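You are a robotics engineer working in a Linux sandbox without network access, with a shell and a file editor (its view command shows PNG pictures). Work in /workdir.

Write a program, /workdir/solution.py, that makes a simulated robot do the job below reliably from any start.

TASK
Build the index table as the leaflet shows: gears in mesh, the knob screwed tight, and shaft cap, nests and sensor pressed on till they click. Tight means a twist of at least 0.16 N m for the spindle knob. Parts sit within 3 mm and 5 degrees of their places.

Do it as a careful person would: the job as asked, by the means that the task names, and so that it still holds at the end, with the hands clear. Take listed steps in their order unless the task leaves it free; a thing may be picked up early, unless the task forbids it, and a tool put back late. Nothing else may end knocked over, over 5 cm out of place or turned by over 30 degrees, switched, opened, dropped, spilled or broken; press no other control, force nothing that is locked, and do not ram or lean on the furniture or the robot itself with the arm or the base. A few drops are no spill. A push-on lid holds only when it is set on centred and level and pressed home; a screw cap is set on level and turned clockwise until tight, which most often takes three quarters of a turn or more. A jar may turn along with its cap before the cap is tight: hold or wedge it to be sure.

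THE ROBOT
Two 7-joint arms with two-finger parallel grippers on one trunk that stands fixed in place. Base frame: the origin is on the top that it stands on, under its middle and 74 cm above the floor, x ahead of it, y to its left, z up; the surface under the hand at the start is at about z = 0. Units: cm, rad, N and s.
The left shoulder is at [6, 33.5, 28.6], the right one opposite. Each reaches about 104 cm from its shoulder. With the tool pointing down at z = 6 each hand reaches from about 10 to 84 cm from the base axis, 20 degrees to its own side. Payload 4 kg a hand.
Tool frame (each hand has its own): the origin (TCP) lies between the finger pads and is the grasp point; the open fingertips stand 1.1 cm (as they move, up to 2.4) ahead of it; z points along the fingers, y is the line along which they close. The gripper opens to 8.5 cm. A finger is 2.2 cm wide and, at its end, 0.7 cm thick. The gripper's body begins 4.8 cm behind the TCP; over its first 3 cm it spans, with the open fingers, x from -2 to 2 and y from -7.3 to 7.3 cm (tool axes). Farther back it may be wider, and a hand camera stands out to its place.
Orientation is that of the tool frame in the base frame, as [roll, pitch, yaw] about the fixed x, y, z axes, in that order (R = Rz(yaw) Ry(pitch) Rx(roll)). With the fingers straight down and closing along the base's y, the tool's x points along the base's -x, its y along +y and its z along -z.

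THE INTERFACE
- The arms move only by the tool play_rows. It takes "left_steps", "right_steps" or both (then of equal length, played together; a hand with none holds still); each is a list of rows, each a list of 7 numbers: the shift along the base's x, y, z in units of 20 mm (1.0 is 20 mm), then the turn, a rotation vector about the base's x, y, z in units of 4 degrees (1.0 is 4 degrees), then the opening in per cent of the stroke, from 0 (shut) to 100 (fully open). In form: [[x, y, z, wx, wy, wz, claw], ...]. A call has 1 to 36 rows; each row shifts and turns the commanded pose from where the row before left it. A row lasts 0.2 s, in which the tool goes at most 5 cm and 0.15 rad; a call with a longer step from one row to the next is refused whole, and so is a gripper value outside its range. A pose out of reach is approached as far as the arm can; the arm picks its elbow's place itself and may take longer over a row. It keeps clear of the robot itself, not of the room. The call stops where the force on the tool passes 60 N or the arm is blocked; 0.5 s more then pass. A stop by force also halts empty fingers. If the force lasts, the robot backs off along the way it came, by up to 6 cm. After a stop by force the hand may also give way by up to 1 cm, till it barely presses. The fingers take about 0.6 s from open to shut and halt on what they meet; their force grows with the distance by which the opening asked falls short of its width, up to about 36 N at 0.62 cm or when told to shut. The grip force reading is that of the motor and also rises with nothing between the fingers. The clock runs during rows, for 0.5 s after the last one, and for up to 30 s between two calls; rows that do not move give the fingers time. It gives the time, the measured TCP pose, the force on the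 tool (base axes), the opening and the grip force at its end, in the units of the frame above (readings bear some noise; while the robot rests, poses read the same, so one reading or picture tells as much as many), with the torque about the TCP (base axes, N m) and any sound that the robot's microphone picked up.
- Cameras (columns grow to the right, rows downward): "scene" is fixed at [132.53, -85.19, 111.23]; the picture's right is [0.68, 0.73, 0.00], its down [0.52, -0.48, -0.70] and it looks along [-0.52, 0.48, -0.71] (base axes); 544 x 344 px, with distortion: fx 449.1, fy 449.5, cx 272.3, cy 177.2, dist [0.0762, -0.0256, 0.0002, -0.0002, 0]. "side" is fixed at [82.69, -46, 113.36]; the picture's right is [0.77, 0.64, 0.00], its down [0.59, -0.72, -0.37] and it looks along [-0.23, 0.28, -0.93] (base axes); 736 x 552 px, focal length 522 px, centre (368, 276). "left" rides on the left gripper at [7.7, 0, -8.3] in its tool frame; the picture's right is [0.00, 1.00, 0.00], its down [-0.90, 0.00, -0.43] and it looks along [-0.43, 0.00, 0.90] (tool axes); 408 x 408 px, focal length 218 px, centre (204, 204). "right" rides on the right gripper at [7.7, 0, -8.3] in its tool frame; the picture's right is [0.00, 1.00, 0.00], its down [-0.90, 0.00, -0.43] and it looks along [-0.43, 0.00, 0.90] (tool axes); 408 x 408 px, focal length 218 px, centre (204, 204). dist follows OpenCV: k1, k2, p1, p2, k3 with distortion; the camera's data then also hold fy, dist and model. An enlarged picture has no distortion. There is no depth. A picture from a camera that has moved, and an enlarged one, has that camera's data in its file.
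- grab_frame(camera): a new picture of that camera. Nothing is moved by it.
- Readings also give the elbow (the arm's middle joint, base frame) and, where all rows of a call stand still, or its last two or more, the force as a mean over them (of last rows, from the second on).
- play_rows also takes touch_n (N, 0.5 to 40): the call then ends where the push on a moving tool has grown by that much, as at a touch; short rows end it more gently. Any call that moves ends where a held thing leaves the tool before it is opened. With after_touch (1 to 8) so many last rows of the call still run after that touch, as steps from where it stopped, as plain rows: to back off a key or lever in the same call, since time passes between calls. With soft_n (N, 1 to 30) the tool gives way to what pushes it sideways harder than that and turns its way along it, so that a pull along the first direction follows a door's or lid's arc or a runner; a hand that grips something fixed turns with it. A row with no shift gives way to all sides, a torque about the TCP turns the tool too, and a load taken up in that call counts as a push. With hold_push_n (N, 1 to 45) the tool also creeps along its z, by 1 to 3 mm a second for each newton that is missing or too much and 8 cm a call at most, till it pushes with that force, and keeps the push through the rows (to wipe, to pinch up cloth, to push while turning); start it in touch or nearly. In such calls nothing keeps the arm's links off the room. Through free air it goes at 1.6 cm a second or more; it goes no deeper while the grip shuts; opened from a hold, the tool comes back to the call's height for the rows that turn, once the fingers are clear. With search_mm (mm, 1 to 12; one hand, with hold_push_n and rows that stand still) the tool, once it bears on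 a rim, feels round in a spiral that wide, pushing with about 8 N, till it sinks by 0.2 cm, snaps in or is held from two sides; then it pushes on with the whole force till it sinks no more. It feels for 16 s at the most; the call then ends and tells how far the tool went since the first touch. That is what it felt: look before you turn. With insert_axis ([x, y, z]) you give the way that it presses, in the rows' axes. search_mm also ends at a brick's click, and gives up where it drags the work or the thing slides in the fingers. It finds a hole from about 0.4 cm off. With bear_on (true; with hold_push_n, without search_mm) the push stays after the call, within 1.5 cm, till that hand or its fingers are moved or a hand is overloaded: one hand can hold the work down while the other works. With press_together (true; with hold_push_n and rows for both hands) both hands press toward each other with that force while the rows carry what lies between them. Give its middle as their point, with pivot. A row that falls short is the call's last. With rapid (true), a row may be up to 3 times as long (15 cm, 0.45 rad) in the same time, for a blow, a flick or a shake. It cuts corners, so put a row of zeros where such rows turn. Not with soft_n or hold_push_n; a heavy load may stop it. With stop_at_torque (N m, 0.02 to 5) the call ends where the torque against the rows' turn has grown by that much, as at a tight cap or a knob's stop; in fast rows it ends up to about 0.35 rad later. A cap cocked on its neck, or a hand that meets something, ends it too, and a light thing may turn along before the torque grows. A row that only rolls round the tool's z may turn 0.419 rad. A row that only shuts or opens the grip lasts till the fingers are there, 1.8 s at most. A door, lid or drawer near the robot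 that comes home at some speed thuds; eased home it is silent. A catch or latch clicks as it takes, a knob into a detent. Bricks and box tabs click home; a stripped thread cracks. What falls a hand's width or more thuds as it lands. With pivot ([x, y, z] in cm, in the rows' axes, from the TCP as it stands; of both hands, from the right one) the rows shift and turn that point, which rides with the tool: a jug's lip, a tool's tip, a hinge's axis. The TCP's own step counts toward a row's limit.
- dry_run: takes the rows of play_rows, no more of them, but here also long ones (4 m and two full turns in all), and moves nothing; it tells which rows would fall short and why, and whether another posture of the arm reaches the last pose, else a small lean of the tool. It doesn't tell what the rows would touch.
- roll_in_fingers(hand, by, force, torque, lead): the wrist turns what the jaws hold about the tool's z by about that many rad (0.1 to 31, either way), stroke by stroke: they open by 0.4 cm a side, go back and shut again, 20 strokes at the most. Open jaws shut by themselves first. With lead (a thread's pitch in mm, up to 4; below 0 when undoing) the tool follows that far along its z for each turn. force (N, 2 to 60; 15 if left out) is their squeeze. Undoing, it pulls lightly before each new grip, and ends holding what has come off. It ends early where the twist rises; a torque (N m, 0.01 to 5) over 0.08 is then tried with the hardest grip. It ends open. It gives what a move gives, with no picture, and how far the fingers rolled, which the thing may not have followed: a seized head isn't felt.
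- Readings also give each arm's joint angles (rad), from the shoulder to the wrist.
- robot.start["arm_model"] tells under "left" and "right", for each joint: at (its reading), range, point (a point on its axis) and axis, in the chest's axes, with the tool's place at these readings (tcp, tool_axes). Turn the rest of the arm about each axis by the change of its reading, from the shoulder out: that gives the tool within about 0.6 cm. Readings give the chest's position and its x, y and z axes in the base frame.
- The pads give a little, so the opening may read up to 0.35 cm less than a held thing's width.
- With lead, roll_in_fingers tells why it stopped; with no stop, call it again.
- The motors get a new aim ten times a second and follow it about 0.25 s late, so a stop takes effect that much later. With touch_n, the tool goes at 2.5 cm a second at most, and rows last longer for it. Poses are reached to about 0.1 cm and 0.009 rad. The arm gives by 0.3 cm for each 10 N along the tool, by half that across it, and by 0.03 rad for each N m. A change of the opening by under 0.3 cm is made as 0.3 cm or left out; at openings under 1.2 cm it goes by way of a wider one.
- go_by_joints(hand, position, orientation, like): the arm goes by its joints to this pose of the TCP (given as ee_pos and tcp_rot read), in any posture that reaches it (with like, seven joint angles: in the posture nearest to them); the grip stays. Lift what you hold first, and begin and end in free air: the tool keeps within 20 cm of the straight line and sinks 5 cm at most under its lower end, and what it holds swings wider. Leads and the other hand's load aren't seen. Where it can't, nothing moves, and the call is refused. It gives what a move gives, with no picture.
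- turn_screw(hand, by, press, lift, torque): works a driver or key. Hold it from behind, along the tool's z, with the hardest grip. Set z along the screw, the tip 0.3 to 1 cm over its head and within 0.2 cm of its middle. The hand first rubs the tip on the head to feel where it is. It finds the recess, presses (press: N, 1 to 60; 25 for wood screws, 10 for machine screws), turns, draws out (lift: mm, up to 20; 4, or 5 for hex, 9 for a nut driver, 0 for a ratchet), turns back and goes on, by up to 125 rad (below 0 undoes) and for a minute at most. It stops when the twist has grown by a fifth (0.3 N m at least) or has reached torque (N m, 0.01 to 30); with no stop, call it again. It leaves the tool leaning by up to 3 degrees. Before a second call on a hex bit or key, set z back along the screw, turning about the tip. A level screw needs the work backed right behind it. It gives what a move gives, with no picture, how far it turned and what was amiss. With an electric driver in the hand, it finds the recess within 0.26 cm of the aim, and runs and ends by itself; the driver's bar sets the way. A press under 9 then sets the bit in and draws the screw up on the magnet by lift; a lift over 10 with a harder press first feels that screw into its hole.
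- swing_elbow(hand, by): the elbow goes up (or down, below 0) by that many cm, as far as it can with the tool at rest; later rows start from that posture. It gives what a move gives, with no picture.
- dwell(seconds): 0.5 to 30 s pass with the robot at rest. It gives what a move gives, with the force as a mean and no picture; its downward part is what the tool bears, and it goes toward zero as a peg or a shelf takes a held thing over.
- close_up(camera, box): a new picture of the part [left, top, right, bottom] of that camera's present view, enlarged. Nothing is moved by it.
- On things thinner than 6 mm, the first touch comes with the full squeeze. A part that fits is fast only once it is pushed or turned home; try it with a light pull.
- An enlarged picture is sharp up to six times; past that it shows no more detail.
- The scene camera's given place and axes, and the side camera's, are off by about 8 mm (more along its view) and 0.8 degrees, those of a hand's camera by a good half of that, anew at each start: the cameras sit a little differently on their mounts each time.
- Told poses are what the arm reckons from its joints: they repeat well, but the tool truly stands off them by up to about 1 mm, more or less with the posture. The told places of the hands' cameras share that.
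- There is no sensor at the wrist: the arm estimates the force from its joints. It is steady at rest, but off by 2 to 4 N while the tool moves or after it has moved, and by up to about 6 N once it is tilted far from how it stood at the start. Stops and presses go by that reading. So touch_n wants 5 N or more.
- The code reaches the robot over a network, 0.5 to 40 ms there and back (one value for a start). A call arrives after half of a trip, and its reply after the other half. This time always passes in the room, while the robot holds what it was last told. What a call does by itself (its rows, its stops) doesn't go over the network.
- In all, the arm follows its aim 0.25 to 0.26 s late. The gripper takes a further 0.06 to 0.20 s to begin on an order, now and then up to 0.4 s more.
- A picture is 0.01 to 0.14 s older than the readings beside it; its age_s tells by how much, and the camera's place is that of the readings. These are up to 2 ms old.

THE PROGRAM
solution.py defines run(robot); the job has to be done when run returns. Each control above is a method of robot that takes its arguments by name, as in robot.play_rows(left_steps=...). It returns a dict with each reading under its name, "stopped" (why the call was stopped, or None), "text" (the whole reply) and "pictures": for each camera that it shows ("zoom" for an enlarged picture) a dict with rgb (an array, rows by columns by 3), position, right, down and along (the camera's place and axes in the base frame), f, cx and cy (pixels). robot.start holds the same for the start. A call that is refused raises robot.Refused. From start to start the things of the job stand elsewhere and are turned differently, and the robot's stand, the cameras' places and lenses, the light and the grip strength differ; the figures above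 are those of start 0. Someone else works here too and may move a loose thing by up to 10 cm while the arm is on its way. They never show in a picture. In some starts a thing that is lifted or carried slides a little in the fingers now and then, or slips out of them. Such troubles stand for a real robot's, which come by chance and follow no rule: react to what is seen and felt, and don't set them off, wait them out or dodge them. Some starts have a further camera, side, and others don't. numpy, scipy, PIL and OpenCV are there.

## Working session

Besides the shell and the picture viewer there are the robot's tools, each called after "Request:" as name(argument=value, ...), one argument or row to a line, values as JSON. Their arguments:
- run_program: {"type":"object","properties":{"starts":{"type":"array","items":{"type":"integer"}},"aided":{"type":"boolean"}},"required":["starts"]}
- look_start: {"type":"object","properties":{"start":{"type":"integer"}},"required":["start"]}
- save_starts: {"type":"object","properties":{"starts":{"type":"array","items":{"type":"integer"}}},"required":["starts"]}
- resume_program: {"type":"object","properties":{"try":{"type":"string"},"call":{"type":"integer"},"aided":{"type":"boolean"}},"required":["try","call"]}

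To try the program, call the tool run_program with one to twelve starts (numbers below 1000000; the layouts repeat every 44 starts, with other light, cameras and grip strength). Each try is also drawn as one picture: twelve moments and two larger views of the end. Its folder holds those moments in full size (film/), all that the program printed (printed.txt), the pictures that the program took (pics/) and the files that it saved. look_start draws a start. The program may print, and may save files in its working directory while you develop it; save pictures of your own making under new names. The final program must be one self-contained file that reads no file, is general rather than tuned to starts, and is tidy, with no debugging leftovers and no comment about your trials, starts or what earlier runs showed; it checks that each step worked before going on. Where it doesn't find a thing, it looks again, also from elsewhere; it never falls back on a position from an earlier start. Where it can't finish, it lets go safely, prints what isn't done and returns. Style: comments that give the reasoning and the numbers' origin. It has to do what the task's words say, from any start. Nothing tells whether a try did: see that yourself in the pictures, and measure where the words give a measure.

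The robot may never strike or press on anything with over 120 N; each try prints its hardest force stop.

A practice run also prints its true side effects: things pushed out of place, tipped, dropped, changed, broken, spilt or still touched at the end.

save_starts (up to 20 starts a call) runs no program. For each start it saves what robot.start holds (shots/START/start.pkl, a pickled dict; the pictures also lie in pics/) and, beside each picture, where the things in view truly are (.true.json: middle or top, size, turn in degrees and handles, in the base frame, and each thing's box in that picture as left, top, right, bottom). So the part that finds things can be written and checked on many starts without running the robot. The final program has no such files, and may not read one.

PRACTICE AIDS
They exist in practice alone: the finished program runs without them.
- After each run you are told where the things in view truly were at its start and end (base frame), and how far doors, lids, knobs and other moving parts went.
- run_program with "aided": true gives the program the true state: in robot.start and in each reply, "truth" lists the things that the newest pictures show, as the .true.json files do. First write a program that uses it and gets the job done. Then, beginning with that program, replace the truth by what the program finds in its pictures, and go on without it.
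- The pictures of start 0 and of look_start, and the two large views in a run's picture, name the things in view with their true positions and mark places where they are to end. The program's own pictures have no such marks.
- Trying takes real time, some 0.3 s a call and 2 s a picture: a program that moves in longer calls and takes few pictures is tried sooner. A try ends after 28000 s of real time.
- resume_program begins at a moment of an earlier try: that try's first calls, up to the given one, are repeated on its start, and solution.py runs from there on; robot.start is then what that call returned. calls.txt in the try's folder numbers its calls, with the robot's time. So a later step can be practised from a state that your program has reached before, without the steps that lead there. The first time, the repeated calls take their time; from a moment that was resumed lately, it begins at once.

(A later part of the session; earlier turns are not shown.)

```bash
cd /workdir; cat src/30_body.py src/40_arm.py
```

```text
# ---------------------------------------------------------------- the robot's shape and reach

CAMERA = Pose(np.array([7.7, 0.0, -8.3]), np.array([[0, 1, 0], [-0.9026, 0, -0.4304], [-0.4304, 0, 0.9026]]).T)
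FULL_GAP = 8.5

# The trunk as balls (x, y, z, radius): its foot, the clamp on it and the pole that leans back.
TRUNK = np.array([(0, 0, 2.2, 5.5), (0, 0, 6, 5.0), *((x, 0, 11, 3.8) for x in (0, -4, -8)),
                  *((x, y, 10.8, 2.0) for x in (3.7, 6.2) for y in (-1.3, 1.3)),
                  *((-0.29 * (z - 12), 0, z, 3.2) for z in range(14, 90, 4))], float)

# The arm as (link, height with the arm stretched upright, radius); the joints' housings are the thick spots.
ARM_BALLS = np.array([(0, 3, 4.3), (0, 8, 5.2), (0, 13, 5.0), (0, 18, 5.2), (0, 23, 6.2), (0, 28.6, 7.4),
                      (1, 35, 6.8), (1, 42, 5.8), (2, 49.6, 5.2), (2, 57, 5.8), (2, 64, 6.8), (2, 70.7, 7.6),
                      (3, 77, 6.6), (3, 84, 5.2), (4, 91.5, 4.6), (4, 97, 5.4), (4, 102.1, 6.4),
                      (5, 107, 5.4), (5, 112, 4.2), (6, 116.5, 4.2), (6, 121, 4.2), (6, 124.5, 3.9)])
COLUMN, FOREARM, WRIST = 7, 14, 17      # where these begin among the balls; the column all but stands still


def tip_ahead(gap):
    """How far the fingertips stand ahead of the TCP: they swing on links 5.7 long, from 1.1 ahead
    when open to 2.4 when shut."""
    return 1.1 + 0.93 * (np.sqrt(5.7 ** 2 - (gap / 2 - 0.5) ** 2) - 4.3)


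def hand_balls(gap):
    """The hand in the tool's frame: the wrist's module, the camera and the fingers' links, which
    are the first twelve, then the pads."""
    tip, half = tip_ahead(gap), gap / 2
    balls = [(5.6, y, -15.3, 2.3) for y in (-3, 0, 3)] + [(8.6, 0, -9.8, 2.4)]
    for side in (1, -1):
        balls += [(0, side * 3.6, -7.5, 2.5), (0, side * (3.2 + 0.5 * half), tip - 7.4, 2.1),
                  (0, side * (2.0 + 0.8 * half), tip - 5.4, 2.0), (0, side * (half + 1.3), tip - 3.6, 1.6)]
    for side, x in grid((1, -1), (-0.7, 0, 0.7)):
        balls += [(x, side * (half + 0.9), tip - back, 0.8) for back in (2.4, 1.5)]
        balls += [(x, side * (half + 0.4), tip - 0.45, 0.45)]
    return np.array(balls)


class Chain:
    """An arm's kinematics, from the told model turned back to all joints at 0."""

    def __init__(self, start, side):
        model = start["arm_model"][side]
        chest = Pose(np.array(start["chest position"], float), np.array(start["chest axes"], float).T)
        self.axis = np.array(model["axis"]) @ chest.axes.T
        self.axis /= norm(self.axis)[:, None]
        self.point, self.limits = chest(model["point"]), np.array(model["range"])
        turns, shifts = (part[0] for part in self.links(-np.array([model["at"]])))
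        self.axis = np.einsum("kij,kj->ki", turns, self.axis)
        self.point = np.einsum("kij,kj->ki", turns, self.point) + shifts
        self.tool = Pose(shifts[6], turns[6]) * chest * Pose(np.array(model["tcp"]), np.array(model["tool_axes"]).T)
        self.shoulder = np.r_[self.point[0, :2], self.point[1, 2]]

    def links(self, joints):
        turn, shift, turns, shifts = np.eye(3)[None], np.zeros((1, 3)), [], []
        for axis, point, angle in zip(self.axis, self.point, joints.T):
            own = spin(axis, angle)
            shift = shift + np.einsum("nij,nj->ni", turn, point - own @ point)
            turn = turn @ own
            turns.append(turn)
            shifts.append(shift)
        return np.stack(turns, 1), np.stack(shifts, 1)

    def forward(self, joints):
        turns, shifts = self.links(np.atleast_2d(joints))
        return turns[:, 6] @ self.tool.at + shifts[:, 6], turns[:, 6] @ self.tool.axes

    def inverse(self, places, axes):
        """Joints for tool poses, and which poses are in reach. The third joint is kept at 0, so
        the elbow stands straight above the line from shoulder to wrist: clear of things on the
        bench and of the walls. A closed form, then Newton steps for the links' small offsets."""
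        places, axes = np.broadcast_arrays(np.reshape(places, (-1, 3, 1)), np.reshape(axes, (-1, 3, 3)))
        places = places[..., 0]
        upper, fore = np.diff(self.point[[1, 3, 5], 2])
        wrist = places - (self.tool.at[2] - self.point[5, 2]) * axes[:, :, 2] - self.shoulder
        q = np.zeros((len(wrist), 7))
        bend = ((wrist ** 2).sum(1) - upper ** 2 - fore ** 2) / (2 * upper * fore)
        q[:, 0] = np.arctan2(wrist[:, 1], wrist[:, 0])
        q[:, 3] = np.arccos(np.clip(bend, -1, 0.99))
        q[:, 1] = (np.arctan2(norm(wrist[:, :2]), wrist[:, 2])
                   - np.arctan2(fore * np.sin(q[:, 3]), upper + fore * np.cos(q[:, 3])))
        rest = (spin(UP, q[:, 0]) @ spin((0, 1, 0), q[:, 1] + q[:, 3])).transpose(0, 2, 1) @ axes @ self.tool.axes.T
        way = np.where(rest[:, 0, 2] >= 0, 1, -1)
        q[:, 4] = np.arctan2(way * rest[:, 1, 2], way * rest[:, 0, 2])
        q[:, 5] = way * np.arccos(np.clip(rest[:, 2, 2], -1, 1))
        q[:, 6] = np.arctan2(way * rest[:, 2, 1], -way * rest[:, 2, 0])
        q *= np.sign(self.axis[:, 1] + self.axis[:, 2])
        for _ in range(4):
            turns, shifts = self.links(q)
            tip = turns[:, 6] @ self.tool.at + shifts[:, 6]
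            left = axes @ (turns[:, 6] @ self.tool.axes).transpose(0, 2, 1)
            error = np.c_[places - tip, 15 * (left - left.transpose(0, 2, 1))[:, (2, 0, 1), (1, 2, 0)]]
            about = np.einsum("nkij,kj->nki", turns, self.axis)
            through = np.einsum("nkij,kj->nki", turns, self.point) + shifts
            effect = np.concatenate([np.cross(about, tip[:, None] - through), 30 * about], 2)
            effect[:, 2] = 0
            step = effect @ np.linalg.solve(effect.transpose(0, 2, 1) @ effect + 0.5 * np.eye(6), error[..., None])
            q += np.clip(step[..., 0], -0.3, 0.3)
        # A nearly straight elbow or wrist makes small tool moves into large joint moves.
        straight = (np.abs(q[:, 5]) < 0.2) & ((np.abs(q[:, 4]) > 0.5) | (np.abs(q[:, 1]) < 0.4))
        usable = (self.slack(q) > 0.08) & (q[:, 3] > 0.3) & ~straight
        return q, (norm(error) < 0.1) & usable

    def slack(self, joints):
        return np.minimum(joints - self.limits[:, 0], self.limits[:, 1] - joints).min(-1)

    def balls(self, joints, in_tool):
        """Balls round the arm, and those given in the tool's frame, for each set of joints."""
        turns, shifts = self.links(np.atleast_2d(joints))
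        link = np.r_[ARM_BALLS[:, 0].astype(int), np.full(len(in_tool), 6)]
        upright = np.vstack([self.point[0] * (1, 1, 0) + ARM_BALLS[:, 1:2] * UP, self.tool(in_tool[:, :3])])
        centres = np.einsum("nkij,kj->nki", turns[:, link], upright) + shifts[:, link]
        radii = np.broadcast_to(np.r_[ARM_BALLS[:, 2], in_tool[:, 3]], centres.shape[:2])
        return np.dstack([centres, radii])


# ---------------------------------------------------------------- the bench and the arms

TALLEST = 5.2       # no loose part, seen or not, is taller
HOVER = 9.0         # the hand travels at least so far above where it takes a part
HAND_ROOM, LINK_ROOM = 2.5, 0.8     # kept free on the way; the balls round the links are generous already
SWIVEL = 2.3        # with the last joint turned further, the arm swings its elbow out to spare it
PAST_TRUNK = 1.9    # with the first joint turned further inward, the arm has to get round the trunk's pole
GUARD = 0.9         # the robot's own guard keeps the hands this much farther off the arms' columns


class Bench:
    """What stands where."""

    def __init__(self, plate, leaflet):
        self.plate, self.leaflet, self.loose = plate, leaflet, []
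        self.filled = []        # the seats that have their part
        self.turn = 0.0         # of the table, from the plate's axes
        self.wanted = None      # the kind that is next; only that is looked for lying any way up
        self.squeeze = 0.0      # by how much the hand may cut into the balls round it, which are up to 0.6 too wide

    @property
    def parts(self):
        return self.loose + [Part(seat.kind, self.plate * seat.pose(self.turn)) for seat in self.filled]

    def tops(self, near):
        """The flat tops that a part can have fallen on near a point, each as its middle and the
        radius that it lies within. The arm may go on for 20 before it notices the loss."""
        tops = [(part.pose(part.kind.body[0][1] * UP), part.kind.radius) for part in self.parts if not part.tilt]
        tops.append((self.plate((*PLATE_CORNERS.mean(0), PLATE_TOP)), 13.0))
        return [(middle, radius) for middle, radius in tops if norm((middle - near)[:2]) < radius + 20]

    def missing(self, kinds):
        known = [part.kind for part in self.parts]
        return any(known.count(kind) < kind.count for kind in kinds)

    def loose_of(self, kind):
        """One that has fallen on to the machine is in the way, so it alone is given."""
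        parts = [part for part in self.loose if part.kind is kind]
        return [part for part in parts if part.spot[2] > PLATE_TOP - 0.5] or parts

    def forget(self, part):
        self.loose = [other for other in self.loose if other is not part]

    def solids(self):
        return [placed_solid(s, self.plate) for s in PLATE_SOLIDS + WALLS] + [placed_solid(LEAFLET_SOLID, self.leaflet)]

    def distance(self, points, gripped=None):
        """From the points to the nearest thing on the bench, or to a wall. What of a gripped part
        and of the post in it fits between the fingers doesn't count."""
        posts = [(*self.plate((x, y, 0))[:2], radius, top) for x, y, radius, top in PLATE_POSTS]
        posts = np.array(posts + [post for part in self.parts for post in part.posts()])
        if gripped:
            wide = posts[:, 2] > gripped.kind.width / 2 + 0.15
            posts = posts[(wide & (not gripped.tilt)) | (norm(posts[:, :2] - gripped.middle[:2]) > 0.5)]
        aside = norm(points[..., None, :2] - posts[:, :2]) - posts[:, 2]
        above = points[..., 2:] - posts[:, 3]
        nearest = np.hypot(np.maximum(aside, 0), np.maximum(above, 0)).min(-1)
        for solid in self.solids():
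            nearest = np.minimum(nearest, (points @ solid[:, :3].T - solid[:, 3]).max(-1))
        return nearest

    def inset(self, points):
        """How far the points lie inside the bench's outline."""
        local = self.plate.inverse()(points)[..., :2]
        return np.minimum(local - BENCH_LOW, BENCH_HIGH - local).min(-1)


def between(balls, others):
    """The least distance of each ball from the other balls."""
    centres = balls[..., :3]
    squared = (centres ** 2).sum(-1)[..., None] - 2 * centres @ others[:, :3].T + (others[:, :3] ** 2).sum(-1)
    return (np.sqrt(np.maximum(squared, 0)) - balls[..., 3:] - others[:, 3]).min(-1)


@dataclass
class Stand:
    """A tool pose to work at, and the step from it back into free air."""
    pose: Pose
    rise: np.ndarray

    def backed(self, share=1.0):
        return self.pose.moved(share * self.rise)


class Link:
    """The robot's controls, and the newest readings that they gave."""

    def __init__(self, robot):
        self.robot, self.now, self.snaps = robot, robot.start, 0

    def call(self, control, **arguments):
        try:
            self.now = {**self.now, **getattr(self.robot, control)(**arguments)}
        except self.robot.Refused as refusal:
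            raise Refusal(f"{control} was refused: {refusal}") from None
        self.snaps += bool(re.search("heard:.*(snap|click)", self.now["text"]))
        if "out of reach" in self.now["text"]:
            self.now["stopped"] = self.now["stopped"] or "out of reach"
        return self.now


class Arm:
    def __init__(self, link, side):
        self.link, self.side, self.chain = link, side, Chain(link.now, side)
        self.bench = self.other = None
        self.aim, self.opening = self.pose, FULL_GAP        # as last ordered
        self.held = None                # a part, with its pose in the tool's frame
        self.mount = np.zeros(6)        # the correction of the camera's told place
        self.plate = None               # the plate as this arm measured it
        self.bench_tint = self.rest = None
        self.stand = None               # where it is at work, if not in free air
        self.failures = []              # tool poses at which it was stopped or got nowhere

    def reading(self, name):
        return np.array(self.link.now[f"{self.side}_{name}"], float)

    @property
    def pose(self):
        return Pose(self.reading("ee_pos"), Rotation.from_euler("xyz", self.reading("tcp_rot")).as_matrix())

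    @property
    def joints(self):
        return self.reading("joint angles")

    @property
    def gap(self):
        return float(self.reading("finger_gap"))

    def holds(self):
        """The pads give by up to 0.35, so a held part reads that much narrower at most."""
        return -0.6 < self.gap - self.held.kind.width < 0.4

    def in_tool(self):
        return np.vstack([hand_balls(self.gap)] + ([self.held.balls()] if self.held else []))

    def balls(self):
        return self.chain.balls(self.joints, self.in_tool())[0]

    def balls_at_rest(self):
        if self.rest is None:
            return self.balls()[:COLUMN]
        return self.chain.balls(self.chain.inverse(self.rest.at, self.rest.axes)[0], hand_balls(FULL_GAP)[:12])[0]

    # -------- what is in reach

    def clearance(self, joints, in_tool, floor, gripped=None, other=None):
        """For each set of joints the least room round the hand, and that round the arm's links.
        Unless its balls are given, the other arm is taken to be at rest."""
        other = self.other.balls_at_rest() if other is None else other
        others, rooms = np.vstack([TRUNK, other[:COLUMN] + (0, 0, 0, GUARD), other[COLUMN:]]), []
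        for batch in np.array_split(joints, len(joints) // 100 + 1):
            balls = self.chain.balls(batch, in_tool)
            room = np.minimum(self.bench.distance(balls[..., :3], gripped), balls[..., 2] - floor) - balls[..., 3]
            room = np.minimum(room, between(balls, others) - 0.5)
            own = between(balls[:, FOREARM:], balls[0, :COLUMN - 1]) - 0.5 - GUARD
            room[:, FOREARM:] = np.minimum(room[:, FOREARM:], own)
            rooms.append(np.c_[room[:, WRIST:].min(1), room[:, COLUMN:WRIST].min(1)])
        return np.vstack(rooms)

    def rate(self, places, axes, rises, gaps, gripped=None):
        """How good it is to work at each of these tool poses, coming straight from its rise, with
        the fingers at any of the gaps: the room, less a cost for strained joints and for an earlier
        failure there; -inf if it can't, or has failed there twice."""
        places, axes, rises = np.broadcast_arrays(*(np.reshape(each, (-1, 3, width))
                                                    for each, width in ((places, 1), (axes, 3), (rises, 1))))
        failed = np.zeros(len(places))
        for pose in self.failures:
            failed += (norm(places[..., 0] - pose.at) < 2) & ((axes * pose.axes).sum((1, 2)) > 1 + 2 * np.cos(0.4))
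        worth, live = np.full(len(places), -np.inf), np.flatnonzero(failed < 2)
        hand = np.vstack([hand_balls(gap) for gap in gaps])
        room, strain = np.full(len(places), 2.5), np.zeros(len(places))
        for share in (0, 1, 0.15, 0.4, 0.7) if rises.any() else (0,):
            if not len(live):
                return worth
            joints, fine = self.chain.inverse((places + share * rises)[live, :, 0], axes[live])
            fine &= np.abs(joints[:, 6]) < SWIVEL
            live, joints = live[fine], joints[fine]
            if len(live):
                # The fingertips may go down to the bench; all else keeps off it.
                free = self.clearance(joints, hand, -2.0, gripped)
                low = (self.chain.balls(joints, hand_balls(gaps[-1])[:12]) @ (0, 0, 1, -1))[:, COLUMN:].min(1)
                room[live] = np.minimum(room[live], free.min(1))
                # Strained are a straight elbow, a joint near its end, and an arm swung round behind the trunk.
                tight = [0.7 - joints[:, 3], 0.4 - self.chain.slack(joints), np.abs(joints[:, 0]) - PAST_TRUNK]
                strain[live] = np.maximum(strain[live], 3 * np.maximum(tight, 0).sum(0) + 0.1 * joints[:, 6] ** 2)
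                live = live[(free + self.bench.squeeze > (0.1, LINK_ROOM)).all(1) & (low > 0.3)]
        worth[live] = (room - strain - 2 * failed)[live]
        return worth

    # -------- moving

    def play(self, poses, **options):
        """One row to each pose; gives why the move was stopped, if it was. Rows count from the
        ordered pose, so that is kept track of; where the tool gave way or stopped, it is read."""
        rows, last = [], self.aim
        for pose in poses:
            turn = Rotation.from_matrix(pose.axes @ last.axes.T).as_rotvec()
            rows.append([*map(float, (pose.at - last.at) / 2), *map(float, np.degrees(turn) / 4),
                         float(100 * self.opening / FULL_GAP)])
            last = pose
        stopped = self.link.call("play_rows", **{f"{self.side}_steps": rows}, **options)["stopped"]
        self.aim = self.pose if stopped or "hold_push_n" in options else last
        return stopped

    def line(self, goal, step=3.0, **options):
        shift, turn = goal.at - self.aim.at, Rotation.from_matrix(goal.axes @ self.aim.axes.T).as_rotvec()
        count = min(int(max(norm(shift) / step, norm(turn) / 0.13)) + 1, 36)
        return self.play([self.aim.moved(shift * k / count, turn * k / count) for k in range(1, count + 1)], **options)

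    def set_gap(self, gap):
        self.opening = min(gap, FULL_GAP)
        self.play([self.aim])

    def sweep(self, a, b):
        """Postures along the straight way between two, so close that no ball can skip a thing."""
        return np.linspace(a, b, int(np.abs(b - a) @ (25, 25, 15, 20, 10, 10, 4)) + 2)

    def route(self, goal):
        """Postures that lead to the goal with room all round: straight, or else through a web of
        random postures whose legs are tested only when the shortest way wants them."""
        ends, random = np.array([self.joints, goal]), np.random.default_rng(0)
        room = partial(self.clearance, in_tool=self.in_tool(), floor=TALLEST, other=self.other.balls())
        at_ends = room(ends) - 0.3

        def clear(joints):
            """An end may be cramped; the room asked for grows with the way from it."""
            away = np.abs(joints[:, None] - ends)[..., :6].max(-1, keepdims=True)
            return (room(joints) > np.minimum((at_ends + growth * away).min(1), (HAND_ROOM, LINK_ROOM))).all(1)

        for count, growth in ((0, 6), (150, 6), (400, 3), (900, 0)):
            nodes = np.vstack([ends, self.waypoints(ends, count, random)])
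            nodes = nodes[clear(nodes)]
            free = lru_cache(None)(lambda a, b: clear(self.sweep(nodes[a], nodes[b])).all())
            if free(0, 1):
                return [goal]
            # Long legs cost extra, as they are seldom free; starting and stopping costs as much as 0.3 rad.
            moves = np.abs(nodes[:, None] - nodes)[..., :6].max(-1)
            cost = 0.3 + moves + 0.5 * moves ** 2
            for _ in range(count):
                before, way = dijkstra(cost, indices=1, return_predecessors=True)[1], [0]
                while before[way[-1]] >= 0:
                    way.append(before[way[-1]])
                if way[-1] != 1:
                    break
                blocked = next((leg for leg in zip(way, way[1:]) if not free(*leg)), None)
                if not blocked:
                    short = [0]
                    while short[-1] != 1:
                        short.append(next(k for k in way[::-1] if free(short[-1], k)))
                    return nodes[short[1:]]
                cost[blocked] = cost[blocked[::-1]] = np.inf
        raise Cramped(f"the {self.side} arm finds no free way")

    def waypoints(self, ends, count, random):
        """Random postures near or between the ends, and folded ones with the fingers down, which
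        pass over the leaflet and stay off the walls."""
        nodes = ends[0] + np.clip(random.uniform(-0.5, 1.5, (count, 1)), 0, 1) * (ends[1] - ends[0])
        spread = random.uniform(0.1, 0.7, (count, 1)) * (0.8, 0.7, 0, 0.8, 0.3, 0.6, 0.3)
        nodes += spread * random.normal(size=(count, 7))
        folded = nodes[::2]
        folded[:, 1], folded[:, 3] = random.uniform((-0.6, 0.8), (0.6, 2.3), (len(folded), 2)).T
        folded[:, 4], folded[:, 5] = 0.3 * folded[:, 4], np.pi - folded[:, 1] - folded[:, 3]
        usable = (self.chain.slack(nodes) > 0.15) & (nodes[:, 3] > 0.5) & (np.abs(nodes[:, 6]) < SWIVEL)
        usable &= np.abs(nodes[:, 5]) > 0.4     # it isn't to halt with two of the wrist's axes in line
        return nodes[usable] * (1, 1, 0, 1, 1, 1, 1)

    def swing(self, joints, splits=3):
        """Straight to a posture. Where that would bow out by 20 or sink by 5, the robot takes a way
        of its own, whatever stands there; so a wide arc is made in parts, as is a refused move."""
        way = np.linspace(self.joints, joints, 11)
        places, axes = self.chain.forward(way)
        bow = norm(places - np.linspace(places[0], places[-1], len(way))).max()
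        if bow < 14 and places[:, 2].min() > places[[0, -1], 2].min() - 3:
            try:
                reply = self.link.call("go_by_joints", hand=self.side, position=places[-1].tolist(),
                                       orientation=Rotation.from_matrix(axes[-1]).as_euler("xyz").tolist(),
                                       like=joints.tolist())
            except Refusal:
                if not splits:
                    raise
                splits -= 1
            else:
                self.aim = self.pose
                if reply["stopped"]:
                    raise Trouble(f"the {self.side} arm was stopped on its way: {reply['stopped']}")
                return
        # It halts near the middle, but not with two of the wrist's axes in line.
        self.swing(max(way[[5, 4, 6, 3, 7]], key=lambda posture: min(abs(posture[5]), 0.3)), splits)
        self.swing(joints, splits)

    def travel(self, goal):
        """To a tool pose in free air. It goes by joints, since rows let the elbow wander."""
        joints, fine = self.chain.inverse(goal.at, goal.axes)
        if not fine[0]:
            raise Cramped(f"the {self.side} arm can't reach there")
        for posture in self.route(joints[0]):
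            self.swing(posture)

    def approach(self, stand):
        try:
            self.travel(stand.backed())
        except Cramped:
            self.failures += [stand.pose] * 2
            raise
        self.stand = stand

    def fail(self, trouble):
        """Gives up at this stand, which makes others more likely to be chosen."""
        self.failures.append(self.stand.pose)
        raise Trouble(trouble)

    def back_out(self):
        """Back into free air, in the line along which it came."""
        if self.stand:
            rise = self.stand.rise
            if self.line(self.aim.moved(rise * (self.stand.backed().at[2] - self.aim.at[2]) / rise[2]), 2.0):
                raise Trouble(f"the {self.side} hand was stopped on its way up")
            self.stand = None

    def choose_rest(self):
        """Folded up beside its own column, where it is least in the other arm's way."""
        headings, heights = grid(span(2.6, 0.2), (24, 38, 46)).T
        places = self.chain.shoulder * (1, 1, 0) + np.c_[30 * np.cos(headings), 30 * np.sin(headings), heights]
        axes = fingers_down(headings + np.pi)
        joints, fine = self.chain.inverse(places, axes)
        lack = np.maximum((HAND_ROOM + 1, LINK_ROOM) - self.clearance(joints, hand_balls(FULL_GAP), TALLEST), 0)
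        outward = np.sign(self.chain.shoulder[1]) * 1.2
        best = np.argmin(np.where(fine, np.abs(headings - outward) + 0.01 * heights + 10 * lack.sum(1), np.inf))
        self.rest = Pose(places[best], axes[best])

    def park(self):
        if norm(self.pose.at - self.rest.at) > 2:
            self.travel(self.rest)

    # -------- looking

    def camera(self, pose=None):
        return (pose or self.pose) * CAMERA

    def view(self, picture):
        hidden = [TRUNK + (0, 0, 0, 0.5), self.other.balls() + (0, 0, 0, 0.5),
                  self.chain.balls(self.joints, hand_balls(self.gap))[0]]
        return View(picture, self.mount, np.vstack(hidden), self.bench.solids(), self.bench_tint)

    def look(self):
        return self.view(self.link.call("grab_frame", camera=self.side)["pictures"][self.side])

    def zoom(self, point, radius):
        """An enlarged picture of what lies within the radius of a point."""
        wide = self.link.robot.start["pictures"][self.side]
        size, local = len(wide["rgb"]), self.camera().inverse()(point)
        depth = max(local[2], 1.0)
        half = np.clip(wide["f"] * radius / depth, size / 12, size / 2)     # sharp up to six times
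        middle = np.clip(local[:2] / depth * wide["f"] + (wide["cx"], wide["cy"]), half, size - half)
        corners = [int(round(value)) for value in (*(middle - half), *(middle + half))]
        return self.view(self.link.call("close_up", camera=self.side, box=corners)["pictures"]["zoom"])
```

```bash
cd /workdir; cat src/50_look.py
```

```text
# ---------------------------------------------------------------- measuring and searching

def calibration_stands(arm):
    """Three poses over the spindle, as far turned from each other as can be, and one a step aside."""
    plate = arm.bench.plate
    toward = (arm.chain.shoulder - plate.at) * (1, 1, 0)
    toward /= norm(toward)
    headings = np.arctan2(toward[1], toward[0]) + span(2.2, 0.1)
    stands = []
    for back in (0, 4, 8, 12, 16):
        place = plate.at + back * toward + 18 * UP
        free = headings[arm.rate(place, fingers_down(headings), 0 * UP, [FULL_GAP]) > -1]
        if len(free) and np.ptp(free) > 2:
            stands = [Pose(place, fingers_down(heading)) for heading in free[[0, len(free) // 2, -1]]]
            break
    if not stands:
        raise Trouble(f"the {arm.side} hand can't get over the plate")
    stands.sort(key=lambda pose: arm.chain.inverse(pose.at, pose.axes)[0][0, 6] * -arm.joints[6])
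    steps = 9 * ring(1, 0)[:, 0] + 4 * UP
    worth = arm.rate(stands[-1].at + steps, stands[-1].axes, 0 * UP, [FULL_GAP]) + 0.02 * steps @ stands[-1].axes[:, 0]
    return stands + [stands[-1].moved(steps[worth.argmax()])] * int(worth.max() > -np.inf)


def calibrate(arm):
    """Measures the plate and the camera's mount together. Turning the hand about its own axis
    moves the mount's error round the plate, which stays."""
    plate = arm.bench.plate
    sightings = []

    def misfit(values):
        errors = []
        for view, points, pixels in sightings:
            view.mount(values[:6])
            errors.append((view.pixel(arm.bench.plate.moved(values[6:9], values[9:])(points)) - pixels).ravel())
        # A camera sits within about 0.4 and 0.008 of its told place, the bench within 0.1 of level 0.
        spread = (0.4, 0.4, 0.4, 0.008, 0.008, 0.008, 3, 3, 0.05, 0.002, 0.002, 0.1)
        return np.r_[np.concatenate(errors), 2 * values / spread]

    def sight(view, wire, pose):
        if view.support(wire, pose) > SURE:
            placed = placed_wire(wire, pose)
            shown = view.shown(placed)
            sightings.append((view, wire[shown, 0], view.pixel(placed[shown, 0])))
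            return True
        return False

    good = 0
    for stand in calibration_stands(arm):
        arm.travel(stand)
        view = arm.zoom(plate((1.5, 0, PLATE_TOP)), 15)
        view.solids = []        # the plate's rough place must not hide its true edges
        pose = match_plate(view, plate)
        if not sight(view, PLATE_WIRE, pose):
            continue
        view = arm.zoom(pose(SPINDLE_TOP * UP), 2.5)
        wire = np.vstack([SPINDLE_WIRE, flanks(0.595, 8.0, 10.3, pose.inverse()(view.pose.at))])
        pose = view.search(wire, [pose], 0.4, 0.02)
        good += sight(view, wire, view.refine(wire, pose, (0.1, 0.1, *[FIXED] * 4)))
        fit = least_squares(misfit, np.zeros(12), x_scale="jac")
        arm.mount, plate = fit.x[:6], arm.bench.plate.moved(fit.x[6:9], fit.x[9:])
    if good < 3:
        raise Trouble(f"the {arm.side} camera doesn't make out the plate")
    arm.plate = plate


def open_bench(view, bench):
    """The pixels in which bare bench or a new part is to be expected."""
    known = [part.balls() for part in bench.parts]
    spindle = [[*bench.plate((0, 0, z)), 1.0] for z in range(3, 13)]
    solids = [solid + (0, 0, 0, 0.5) for solid in bench.solids()]
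    pixels = grid(*map(np.arange, view.size[::-1]))[:, ::-1]
    on_bench = bench.inset(view.ground(pixels, 0)).reshape(view.size[::-1]) > 1
    return on_bench & view.open_pixels(0, np.vstack([view.balls, spindle, *known]) + (0, 0, 0, 0.35), solids)


def blobs(view, clear):
    """Coloured patches among the clear pixels, the widest first: colour, pixel, width in cm."""
    found, block = [], np.ones((3, 3))
    for colour in dict.fromkeys(kind.colour for kind in KINDS):
        # Closing joins up a ring's glints, opening drops the fringes along other things' edges.
        mask = cv2.morphologyEx((view.coloured(colour) & clear).astype(np.uint8), cv2.MORPH_CLOSE, block)
        _, _, stats, centres = cv2.connectedComponentsWithStats(cv2.morphologyEx(mask, cv2.MORPH_OPEN, block))
        for (left, top, wide, high, area), centre in zip(stats[1:], centres[1:]):
            scale = view.scale(view.ground(centre, 1.0))
            if area > max(0.8 * scale ** 2, 0.2 * max(wide, high) ** 2):    # the cap covers 2.5 square cm
                found.append((colour, np.array([left + wide / 2, top + high / 2]) - 0.5, max(wide, high) / scale))
    return sorted(found, key=lambda blob: -blob[2])


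def identify(arm, view, colour, pixel, width):
    """The part that a blob of a wide picture shows, from an enlarged one; None if none fits."""
    kinds = [kind for kind in KINDS if kind.colour == colour and 0.9 * kind.radius < width < 4 * kind.radius + 3]
    if not kinds:
        return None
    close = arm.zoom(view.ground(pixel, 1.0), 1.2 * max(kind.radius + kind.height / 2 for kind in kinds) + 1)

    def guess(kind, yaw=0.0, tilt=0.0):
        level = kind.lift(tilt) if tilt else 0.8 * kind.body[0][1]
        return kind.resting(view.ground(pixel, level) * (1, 1, 0), yaw, tilt)

    fits, kind = {kind: match_part(close, guess(kind), 1.0 + 0.3 * kind.radius) for kind in kinds}, arm.bench.wanted
    if kind in kinds and kind.hidden and arm.bench.missing([kind]) and max(fit for _, fit in fits.values()) < 0.8:
        part, fit = match_best(close, [guess(kind, *way) for way in WAYS], 1.0 + 0.3 * (kind.radius + kind.height))
        fits[kind] = part, fit * convincing(close, part)
    part, fit = max(fits.values(), key=lambda each: each[1])
    return part if fit > SURE else None


def take_stock(arm):
    """Brings the list of loose parts up to date with a wide picture, which it gives back."""
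    view, bench = arm.look(), arm.bench
    clear = open_bench(view, bench)
    if clear.mean() > 0.05:
        view.balance(clear)
        arm.bench_tint = view.bench_tint
    for part in bench.loose:
        if view.sees(part.face()).all() and view.sample(view.coloured("bench"), part.face()).mean() > 0.7:
            bench.forget(part)
    for colour, pixel, width in blobs(view, open_bench(view, bench)):
        spot = view.ground(pixel, 1.0)
        if any(norm((spot - part.middle)[:2]) < part.kind.radius for part in bench.loose):
            continue
        part = identify(arm, view, colour, pixel, width)
        if part:
            bench.loose = [p for p in bench.loose if norm(p.spot - part.spot) > p.kind.radius] + [part]
    return view


def search_top(arm, middle, radius):
    """Looks for the wanted part on a flat top; on a small one it can only lie flat. Grey on grey
    makes no blob, so its wire is tried wherever there is room for it and its colour shows."""
    bench, kind = arm.bench, arm.bench.wanted
    shifts = grid(span(radius, 0.2), span(radius, 0.2), [0.0])
    shifts = shifts[np.abs(bench.distance(middle + shifts + 0.8 * kind.radius * UP) - 0.8 * kind.radius) < 0.03]
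    if not len(shifts):
        return
    view = arm.zoom(middle, radius + 1 + kind.radius * (radius < 3))
    shifts = shifts[view.sees(middle + shifts + UP)]
    view.balls, guesses = view.balls[:0], []
    for yaw, tilt in WAYS[:2] if radius < 3 else WAYS:
        guess = kind.resting(middle, yaw, tilt)
        coloured = shifts[view.sample(view.coloured(kind.colour), guess.face() + shifts[:, None]).mean(1) > 0.4]
        if len(coloured):
            poses = [kind.resting(middle, yaw + aside, tilt).pose for aside in (0, 0.3, -0.3)]
            guesses.append(Part(kind, view.scan(guess.wire, poses, coloured, 0.2)))
    part, fit = match_best(view, guesses, 0.3) if guesses else (None, 0.0)
    if fit > SURE - 0.15:
        view = arm.zoom(part.middle, kind.reach + 1)
        part, fit = match_best(view, [part, part.flipped()], 0.3)
        if fit > SURE + 0.05 and convincing(view, part):
            bench.loose.append(part)


def visible(camera, points, balls, solids):
    """Which points a hand camera shows well: off the picture's rim, near and not too flat."""
    local, rays = camera.inverse()(points), points - camera.at
    good = (np.abs(local[:, :2]).max(1) < 0.85 * local[:, 2]) & (norm(rays) < 62) & (-rays[:, 2] > 0.6 * norm(rays))
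    good[good] = in_sight(camera.at, points[good], balls, solids)
    return good


def best_lookout(arm, cells, worth, random):
    """Among random poses the one from which the arm's camera shows the most of the cells' worth."""
    count, bench = 250, arm.bench
    target = cells[random.choice(len(cells), count, p=worth / worth.sum())]
    places = target + random.normal(size=(count, 3)) * (14, 14, 0) + random.uniform(20, 40, (count, 1)) * UP
    toward = arm.chain.shoulder - places
    headings = np.arctan2(toward[:, 1], toward[:, 0]) + random.uniform(-1.5, 1.5, count)
    axes = fingers_down(headings, random.uniform(-0.9, 0.3, count))
    joints, fine = arm.chain.inverse(places, axes)
    fine &= (arm.clearance(joints, arm.in_tool(), TALLEST) > (HAND_ROOM + 1, LINK_ROOM)).all(1)
    fine &= np.abs(joints[:, 6]) < SWIVEL
    fine &= joints[:, 0] * np.sign(arm.chain.shoulder[1]) < PAST_TRUNK
    fixed, solids, best = np.vstack([TRUNK, arm.other.balls_at_rest()]), bench.solids(), (0.0, None)
    for k in np.flatnonzero(fine):
        pose = Pose(places[k], axes[k])
        balls = np.vstack([fixed, arm.chain.balls(joints[k], hand_balls(arm.gap))[0]]) + (0, 0, 0, 1)
        gain = worth[visible(arm.camera(pose), cells, balls, solids)].sum()
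        gain /= 4 + np.abs(joints[k] - arm.joints).max()
        if gain > best[0]:
            best = (gain, pose)
    return best
```

```bash
cd /workdir; sed -n 1,270p src/60_job.py
```

```text
# ---------------------------------------------------------------- the job

OPEN_BY = 1.1                   # the gap beyond a part's width; hand and part are each known to 0.15
PAD = 1.1                       # half a finger's width
CARRY = SPINDLE_TOP + 4.5       # the height of a part's foot over the plate
BEARING_DROP = 2.0              # the palm would meet the spindle, so the bearing slides the last bit
SEATED = 0.3                    # a part that is caught on its post stands at least 0.7 too high
PUSH_FITS = (CAP, NEST, SENSOR)
LEANS = sorted(np.arange(-7, 6) * 0.16, key=abs)    # beyond these the camera or the wrist meets the bench
SQUARE = 0.035                  # with the table turned by no more, the nests are within 0.2 of their places
TRIES = 16                      # a part that lies upside down and far off takes five


def gaps(kind):
    return [kind.width, kind.width + OPEN_BY]


def tipping(part, lean):
    """By how much this lean has to change to put a fallen part down upright, or else on its side;
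    0 if the hand can't lean so far."""
    for tilt in (0.0, ON_SIDE):
        change = (part.tilt - tilt) * (-1 if lean > 0 else 1)
        if part.tilt > 1.2 * tilt and min(LEANS) <= lean + change <= max(LEANS):
            return change
    return 0.0


def grasps(part, lean=0.0, count=48):
    """Tool poses that take a part by its sides, low down, for headings all round; a leaning pad
    takes it by its lowest corner. On the small gear they put two teeth on each pad. On a fallen
    part the pads stay within its foot and its side, so that it can be set down on either."""
    kind, dip, level = part.kind, PAD * np.sin(lean), PAD * np.cos(lean)
    if part.flat:
        count = SMALL_TEETH if kind is SMALL_GEAR else count
        axes = fingers_down(part.pose.yaw + 2 * np.pi * np.arange(count) / count, lean)
        ahead = np.sign(lean) * min(abs(dip), kind.radius - 0.2 - level) if tipping(part, lean) else dip
        tips = part.spot + ahead * np.cross(axes[:, :, 1], UP) + (kind.floor + 0.25 + abs(dip)) * UP
    else:       # the fingers can close only along its one level diameter
        headings = part.pose.yaw + np.pi * (lean > 0) + np.array([0] if tipping(part, lean) else [0, np.pi])
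        axes = fingers_down(headings, lean)
        ahead = PAD * axes[:, :, 2] @ part.pose.axes[:, 0]
        tips = part.pose(np.c_[ahead, 0 * ahead, kind.floor + 0.2 + np.abs(ahead)])
        tips[:, 2] = np.maximum(tips[:, 2], part.spot[2] + 0.2 + abs(dip))
    return tips - tip_ahead(kind.width) * axes[:, :, 2], axes


def best_stand(arm, part, lean=0.0, slant=0.0, count=48):
    """The best of these grasps and its worth. The hand comes from above, and slant from behind."""
    places, axes = grasps(part, lean, count)
    rises = HOVER * UP - slant * np.cross(axes[:, :, 1], UP)
    worth = arm.rate(places, axes, rises, gaps(part.kind), part)
    best = worth.argmax()
    return worth[best], Stand(Pose(places[best], axes[best]), rises[best])


class Job:
    def __init__(self, robot):
        self.link = Link(robot)
        self.arms = left, right = [Arm(self.link, side) for side in ("left", "right")]
        left.other, right.other = right, left
        self.random = np.random.default_rng(0)
        self.bench = self.active = None
        self.lost_at = None     # where a part last went missing
        self.touched = False    # whether the machine may have changed since the last look at it

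    def use(self, arm):
        """Only one arm works at a time; the other waits out of its way."""
        if arm is not self.active:
            arm.other.park()
            self.active = arm
        return arm

    def find_bench(self):
        """True fits score over 1.0 for the plate and 0.6 for the leaflet, of 2 at the most. For
        other views the hands rise and turn on the spot, which is safe wherever things stand."""
        pictures, views = self.link.now["pictures"], []
        for spare in (0.15, 0.15, 0.1, 0.0, -0.15):
            balls = np.vstack([TRUNK] + [arm.balls() for arm in self.arms])
            views += [View(picture, balls=balls + (0, 0, 0, 0.4 if name in ("left", "right") else 1.0))
                      for name, picture in pictures.items()]
            plate, plate_fit = find_plate(views)
            leaflet, leaflet_fit = find_leaflet(views, plate)
            if plate_fit > 1.0 + spare and leaflet_fit > 0.6 + spare:
                break
            for arm in self.arms:
                arm.line(arm.aim.moved(4 * UP))
                arm.swing(arm.joints - (0, 0, 0, 0, 0, 0, 0.7) * np.sign(arm.joints))
            pictures = {name: self.link.call("grab_frame", camera=name)["pictures"][name] for name in pictures}
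        else:
            raise Missing("the base plate and the leaflet can't be found")
        self.bench, self.lost_at = Bench(plate, leaflet), plate.at
        for arm in self.arms:
            arm.bench = self.bench
        for arm in self.arms:
            arm.choose_rest()

    def calibrate(self):
        """An arm that fails in this can still fetch parts for the other."""
        for arm in 2 * sorted(self.arms, key=lambda arm: norm(arm.pose.at - self.bench.plate.at)):
            try:
                if not arm.plate:
                    calibrate(self.use(arm))
                    self.bench.plate = Pose.flat(*arm.plate.at[:2], 0, arm.plate.yaw)
            except Trouble as trouble:
                report(trouble)
        if not any(arm.plate for arm in self.arms):
            raise Missing("neither hand camera makes out the base plate")

    def search(self, kinds):
        """Looks over the bench, place by place, till no part of these kinds is missing. A single
        one may have fallen, so the tops of the machine and of the other parts are searched as well."""
        bench = self.bench
        tops = bench.tops(self.lost_at) if len(kinds) == 1 and kinds[0].hidden else []
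        cells = bench.plate(grid(*(np.arange(low + 2, high, 3.0) for low, high in zip(BENCH_LOW, BENCH_HIGH)), [1.0]))
        cells = np.vstack([cells[bench.distance(cells) > 1]]
                          + [middle + ring(0.6 * radius, 1.0)[::6, 0] for middle, radius in tops])
        # Parts lie within reach of the work; one that was moved or has fallen is seldom over 15 from there.
        worth = np.exp(-(norm(cells - bench.plate.at) / 45) ** 2)
        worth += 10 * (len(kinds) == 1) * np.exp(-(norm((cells - self.lost_at)[:, :2]) / 15) ** 2)
        for _ in range(14):
            if not bench.missing(kinds):
                return
            view = take_stock(self.active)
            for middle, radius in tops:
                if bench.missing(kinds) and visible(view.pose, middle[None] + UP, TRUNK, view.solids)[0]:
                    search_top(self.active, middle, radius)
            if not bench.missing(kinds):
                return
            # A cell counts as seen if a part on it would show whole; a second look is still worth a little.
            around = [visible(view.pose, cells + step, view.balls, view.solids) for step in ring(2.0, 0)[::12, 0]]
            worth[np.all(around, 0)] *= 0.03
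            choices = [(*best_lookout(arm, cells, worth, self.random), arm) for arm in self.arms]
            _, pose, arm = max(choices, key=lambda choice: choice[0] * (1.5 if choice[2] is self.active else 1))
            try:
                if pose:
                    self.use(arm).travel(pose)
            except Trouble as trouble:
                report(trouble)

    def overlooks(self):
        """Brings a calibrated hand to one view of the machine after another."""
        arm = self.active if self.active.plate else self.active.other
        if arm is self.active and norm((arm.pose.at - arm.plate.at)[:2]) < 13:
            yield arm
        for stand in calibration_stands(arm):
            self.use(arm).travel(stand)
            yield arm

    def survey(self, seat=None):
        """Measures the table's turn. Gives the seat's part if it shows on its post from any side."""
        bench, measured, seen = self.bench, GEAR_SEAT not in self.bench.filled, None
        for arm in self.overlooks():
            if not measured:
                turn, fit = match_table(arm.zoom(arm.plate(7 * UP), 8.5), arm.plate, bench.filled)
                measured = fit > SURE
                bench.turn = turn if measured else bench.turn
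            if seat and not seen:
                guess = Part(seat.kind, arm.plate * seat.pose(bench.turn))
                part, fit = match_seated(arm.zoom(guess.middle + 0.5 * UP, seat.kind.reach + 1.5), guess)
                seen = part if fit > SURE else None
            if measured and (seen or not seat):
                break
        return seen

    # -------- choosing

    def seat_ratings(self, seat):
        """The least lean with which an arm gets to the seat, and for each such arm how well it can
        set the part on with each of the grasps. The knob is rolled about the fingers, so they can't lean."""
        kind = seat.kind
        for lean in LEANS[:1 if kind is KNOB else 5]:
            ratings = {}
            for arm in (arm for arm in self.arms if arm.plate):
                part = Part(kind, arm.plate * seat.pose(self.bench.turn).moved(BEARING_DROP * (kind is BEARING) * UP))
                worth = arm.rate(*grasps(part, lean), (CARRY - part.pose.at[2]) * UP, gaps(kind), part)
                if worth.max() > -np.inf:
                    ratings[arm] = worth
            if ratings:
                return lean, ratings
        raise Cramped(f"no arm reaches the place of the {kind.name}")

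    def direct_plan(self, kind, lean, ratings):
        """The best arm, upright part, grasp and turn of the part at its seat."""
        best = (-np.inf, None)
        for (arm, at_seat), part in product(ratings.items(), self.bench.loose_of(kind)):
            if part.tilt:
                continue
            places, axes = grasps(part, lean)
            taking = arm.rate(places, axes, HOVER * UP, gaps(kind), part)
            turns = 2 * np.pi * np.arange(len(axes)) / len(axes)
            fits = np.abs(wrap(turns[:, None] - turns, kind.period or turns[1])) < 0.01
            worth = np.where(fits, taking[:, None] + at_seat, -np.inf) + (arm is self.active)
            i, j = np.unravel_index(worth.argmax(), worth.shape)
            if worth[i, j] > best[0]:
                best = (worth[i, j], (arm, part, Stand(Pose(places[i], axes[i]), HOVER * UP), turns[j] - turns[i]))
        return best[1]

    def free_spot(self, arm, held, lean, takers):
        """A stand that puts a held part down with this lean: near the hand, with room for the fingers
        all round, and where one of the takers can take it straight from above, or tip it back."""
        bench, kind = self.bench, held.kind
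        spots = bench.plate(grid(*(np.arange(low, high, 3.0) for low, high in zip(BENCH_LOW, BENCH_HIGH)), [0.0]))
        room = np.minimum(bench.distance(spots), bench.inset(spots)) - max(kind.radius + 1.5, kind.reach + 1, 5)
        for pose in arm.failures:
            room[norm(spots - pose.at) < 12] = 0
        feet = np.array([np.zeros(2)] + [each.chain.shoulder[:2] for each in self.arms])
        away = norm(spots[:, None, :2] - feet)
        reach = away[:, [1 + self.arms.index(taker) for taker in takers]]
        usable = (room > 0) & (away.min(1) > 12 + kind.radius) & ((reach > 28) & (reach < 64)).any(1)
        cost = 0.03 * norm(spots - arm.pose.at) + 0.02 * norm(spots - bench.plate.at) - 0.4 * np.minimum(room, 4)
        axes = fingers_down(np.arange(12) * np.pi / 6, lean)
        under = np.array([Part(kind, Pose(0 * UP, each) * held.pose).spot for each in axes])
        for k in sorted(np.flatnonzero(usable), key=cost.__getitem__)[:150]:
            worth = arm.rate(spots[k] - under, axes, HOVER * UP, gaps(kind))
            stand = Stand(Pose((spots[k] - under)[worth.argmax()], axes[worth.argmax()]), HOVER * UP)
            part = Part(kind, stand.pose * held.pose).settled()
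            onward = product(self.arms, (0.8, -0.8)) if part.tilt else product(takers, [0.0])
            if worth.max() > 0 and any(best_stand(taker, part, lean, count=6)[0] > 0 for taker, lean in onward):
                return stand
        return None

    def moving_plan(self, kind, takers):
        """An arm, part, grasp and free spot that bring a part of this kind within the takers' reach,
        or else within the easy reach of the arm itself. A fallen part is tipped back if that
        can be done where it lies. Coming at a slant gets under the trunk's clamp."""
        def plan(arm, part, grasp, lean, takers):
            held = Part(kind, grasp.pose.inverse() * part.pose)
            spot = self.free_spot(arm, held, lean + tipping(part, lean), takers)
            return spot and (arm, part, grasp, spot)

        options = []
        for slant, lean, arm, part in product((0, 7, -7), LEANS, self.arms, self.bench.loose_of(kind)):
            worth, grasp = best_stand(arm, part, lean, slant)
            good = worth > 1.5 and (not part.tilt or tipping(part, lean)) and plan(arm, part, grasp, lean, takers)
            if good:
                return good
            if worth > -np.inf:
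                options.append((worth - 0.7 * abs(lean) + 4 * bool(tipping(part, lean)), arm, part, grasp, lean))
        options.sort(key=lambda option: -option[0])
        for (_, arm, part, grasp, lean), own in product(options[:6], (False, True)):
            good = plan(arm, part, grasp, lean, [arm] if own else takers)
            if good:
                return good
        raise Cramped(f"no arm can take the {kind.name}")

    # -------- handling

    def take(self, arm, part, grasp):
        """Looks at the part once more from above it, since it may have been moved, and picks it up."""
        kind, held, self.lost_at = part.kind, grasp.pose.inverse() * part.pose, part.spot
        self.use(arm).set_gap(kind.width + OPEN_BY)
        arm.approach(grasp)
        take_stock(arm)
        seen = match_again(arm.zoom(part.middle, kind.radius + kind.height / 2 + 1), part)
        if not seen or part not in self.bench.loose:
            self.bench.forget(part)
            arm.fail(f"the {kind.name} isn't where it was")
        period = kind.period * (not seen.tilt) if seen.flat else 2 * np.pi
        turned = wrap(seen.pose.yaw - part.pose.yaw, period) if period else 0.0
        changed = max(abs(turned), abs(seen.tilt - part.tilt)) > 0.1
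        part.pose = kind.resting(seen.spot, part.pose.yaw + turned, seen.tilt).pose
        grasp.pose = part.pose * held.inverse()
        if changed or arm.rate(grasp.pose.at, grasp.pose.axes, grasp.rise, gaps(kind), part)[0] == -np.inf:
            raise Trouble(f"the {kind.name} has to be taken another way")
        if arm.line(grasp.pose, 0.5, touch_n=10):
            arm.fail(f"the hand was stopped at the {kind.name}")
        self.bench.forget(part)
        arm.set_gap(0)
        arm.held = Part(kind, arm.pose.inverse() * part.pose)
        arm.held.pose.at[1] = 0         # the fingers centre it
```

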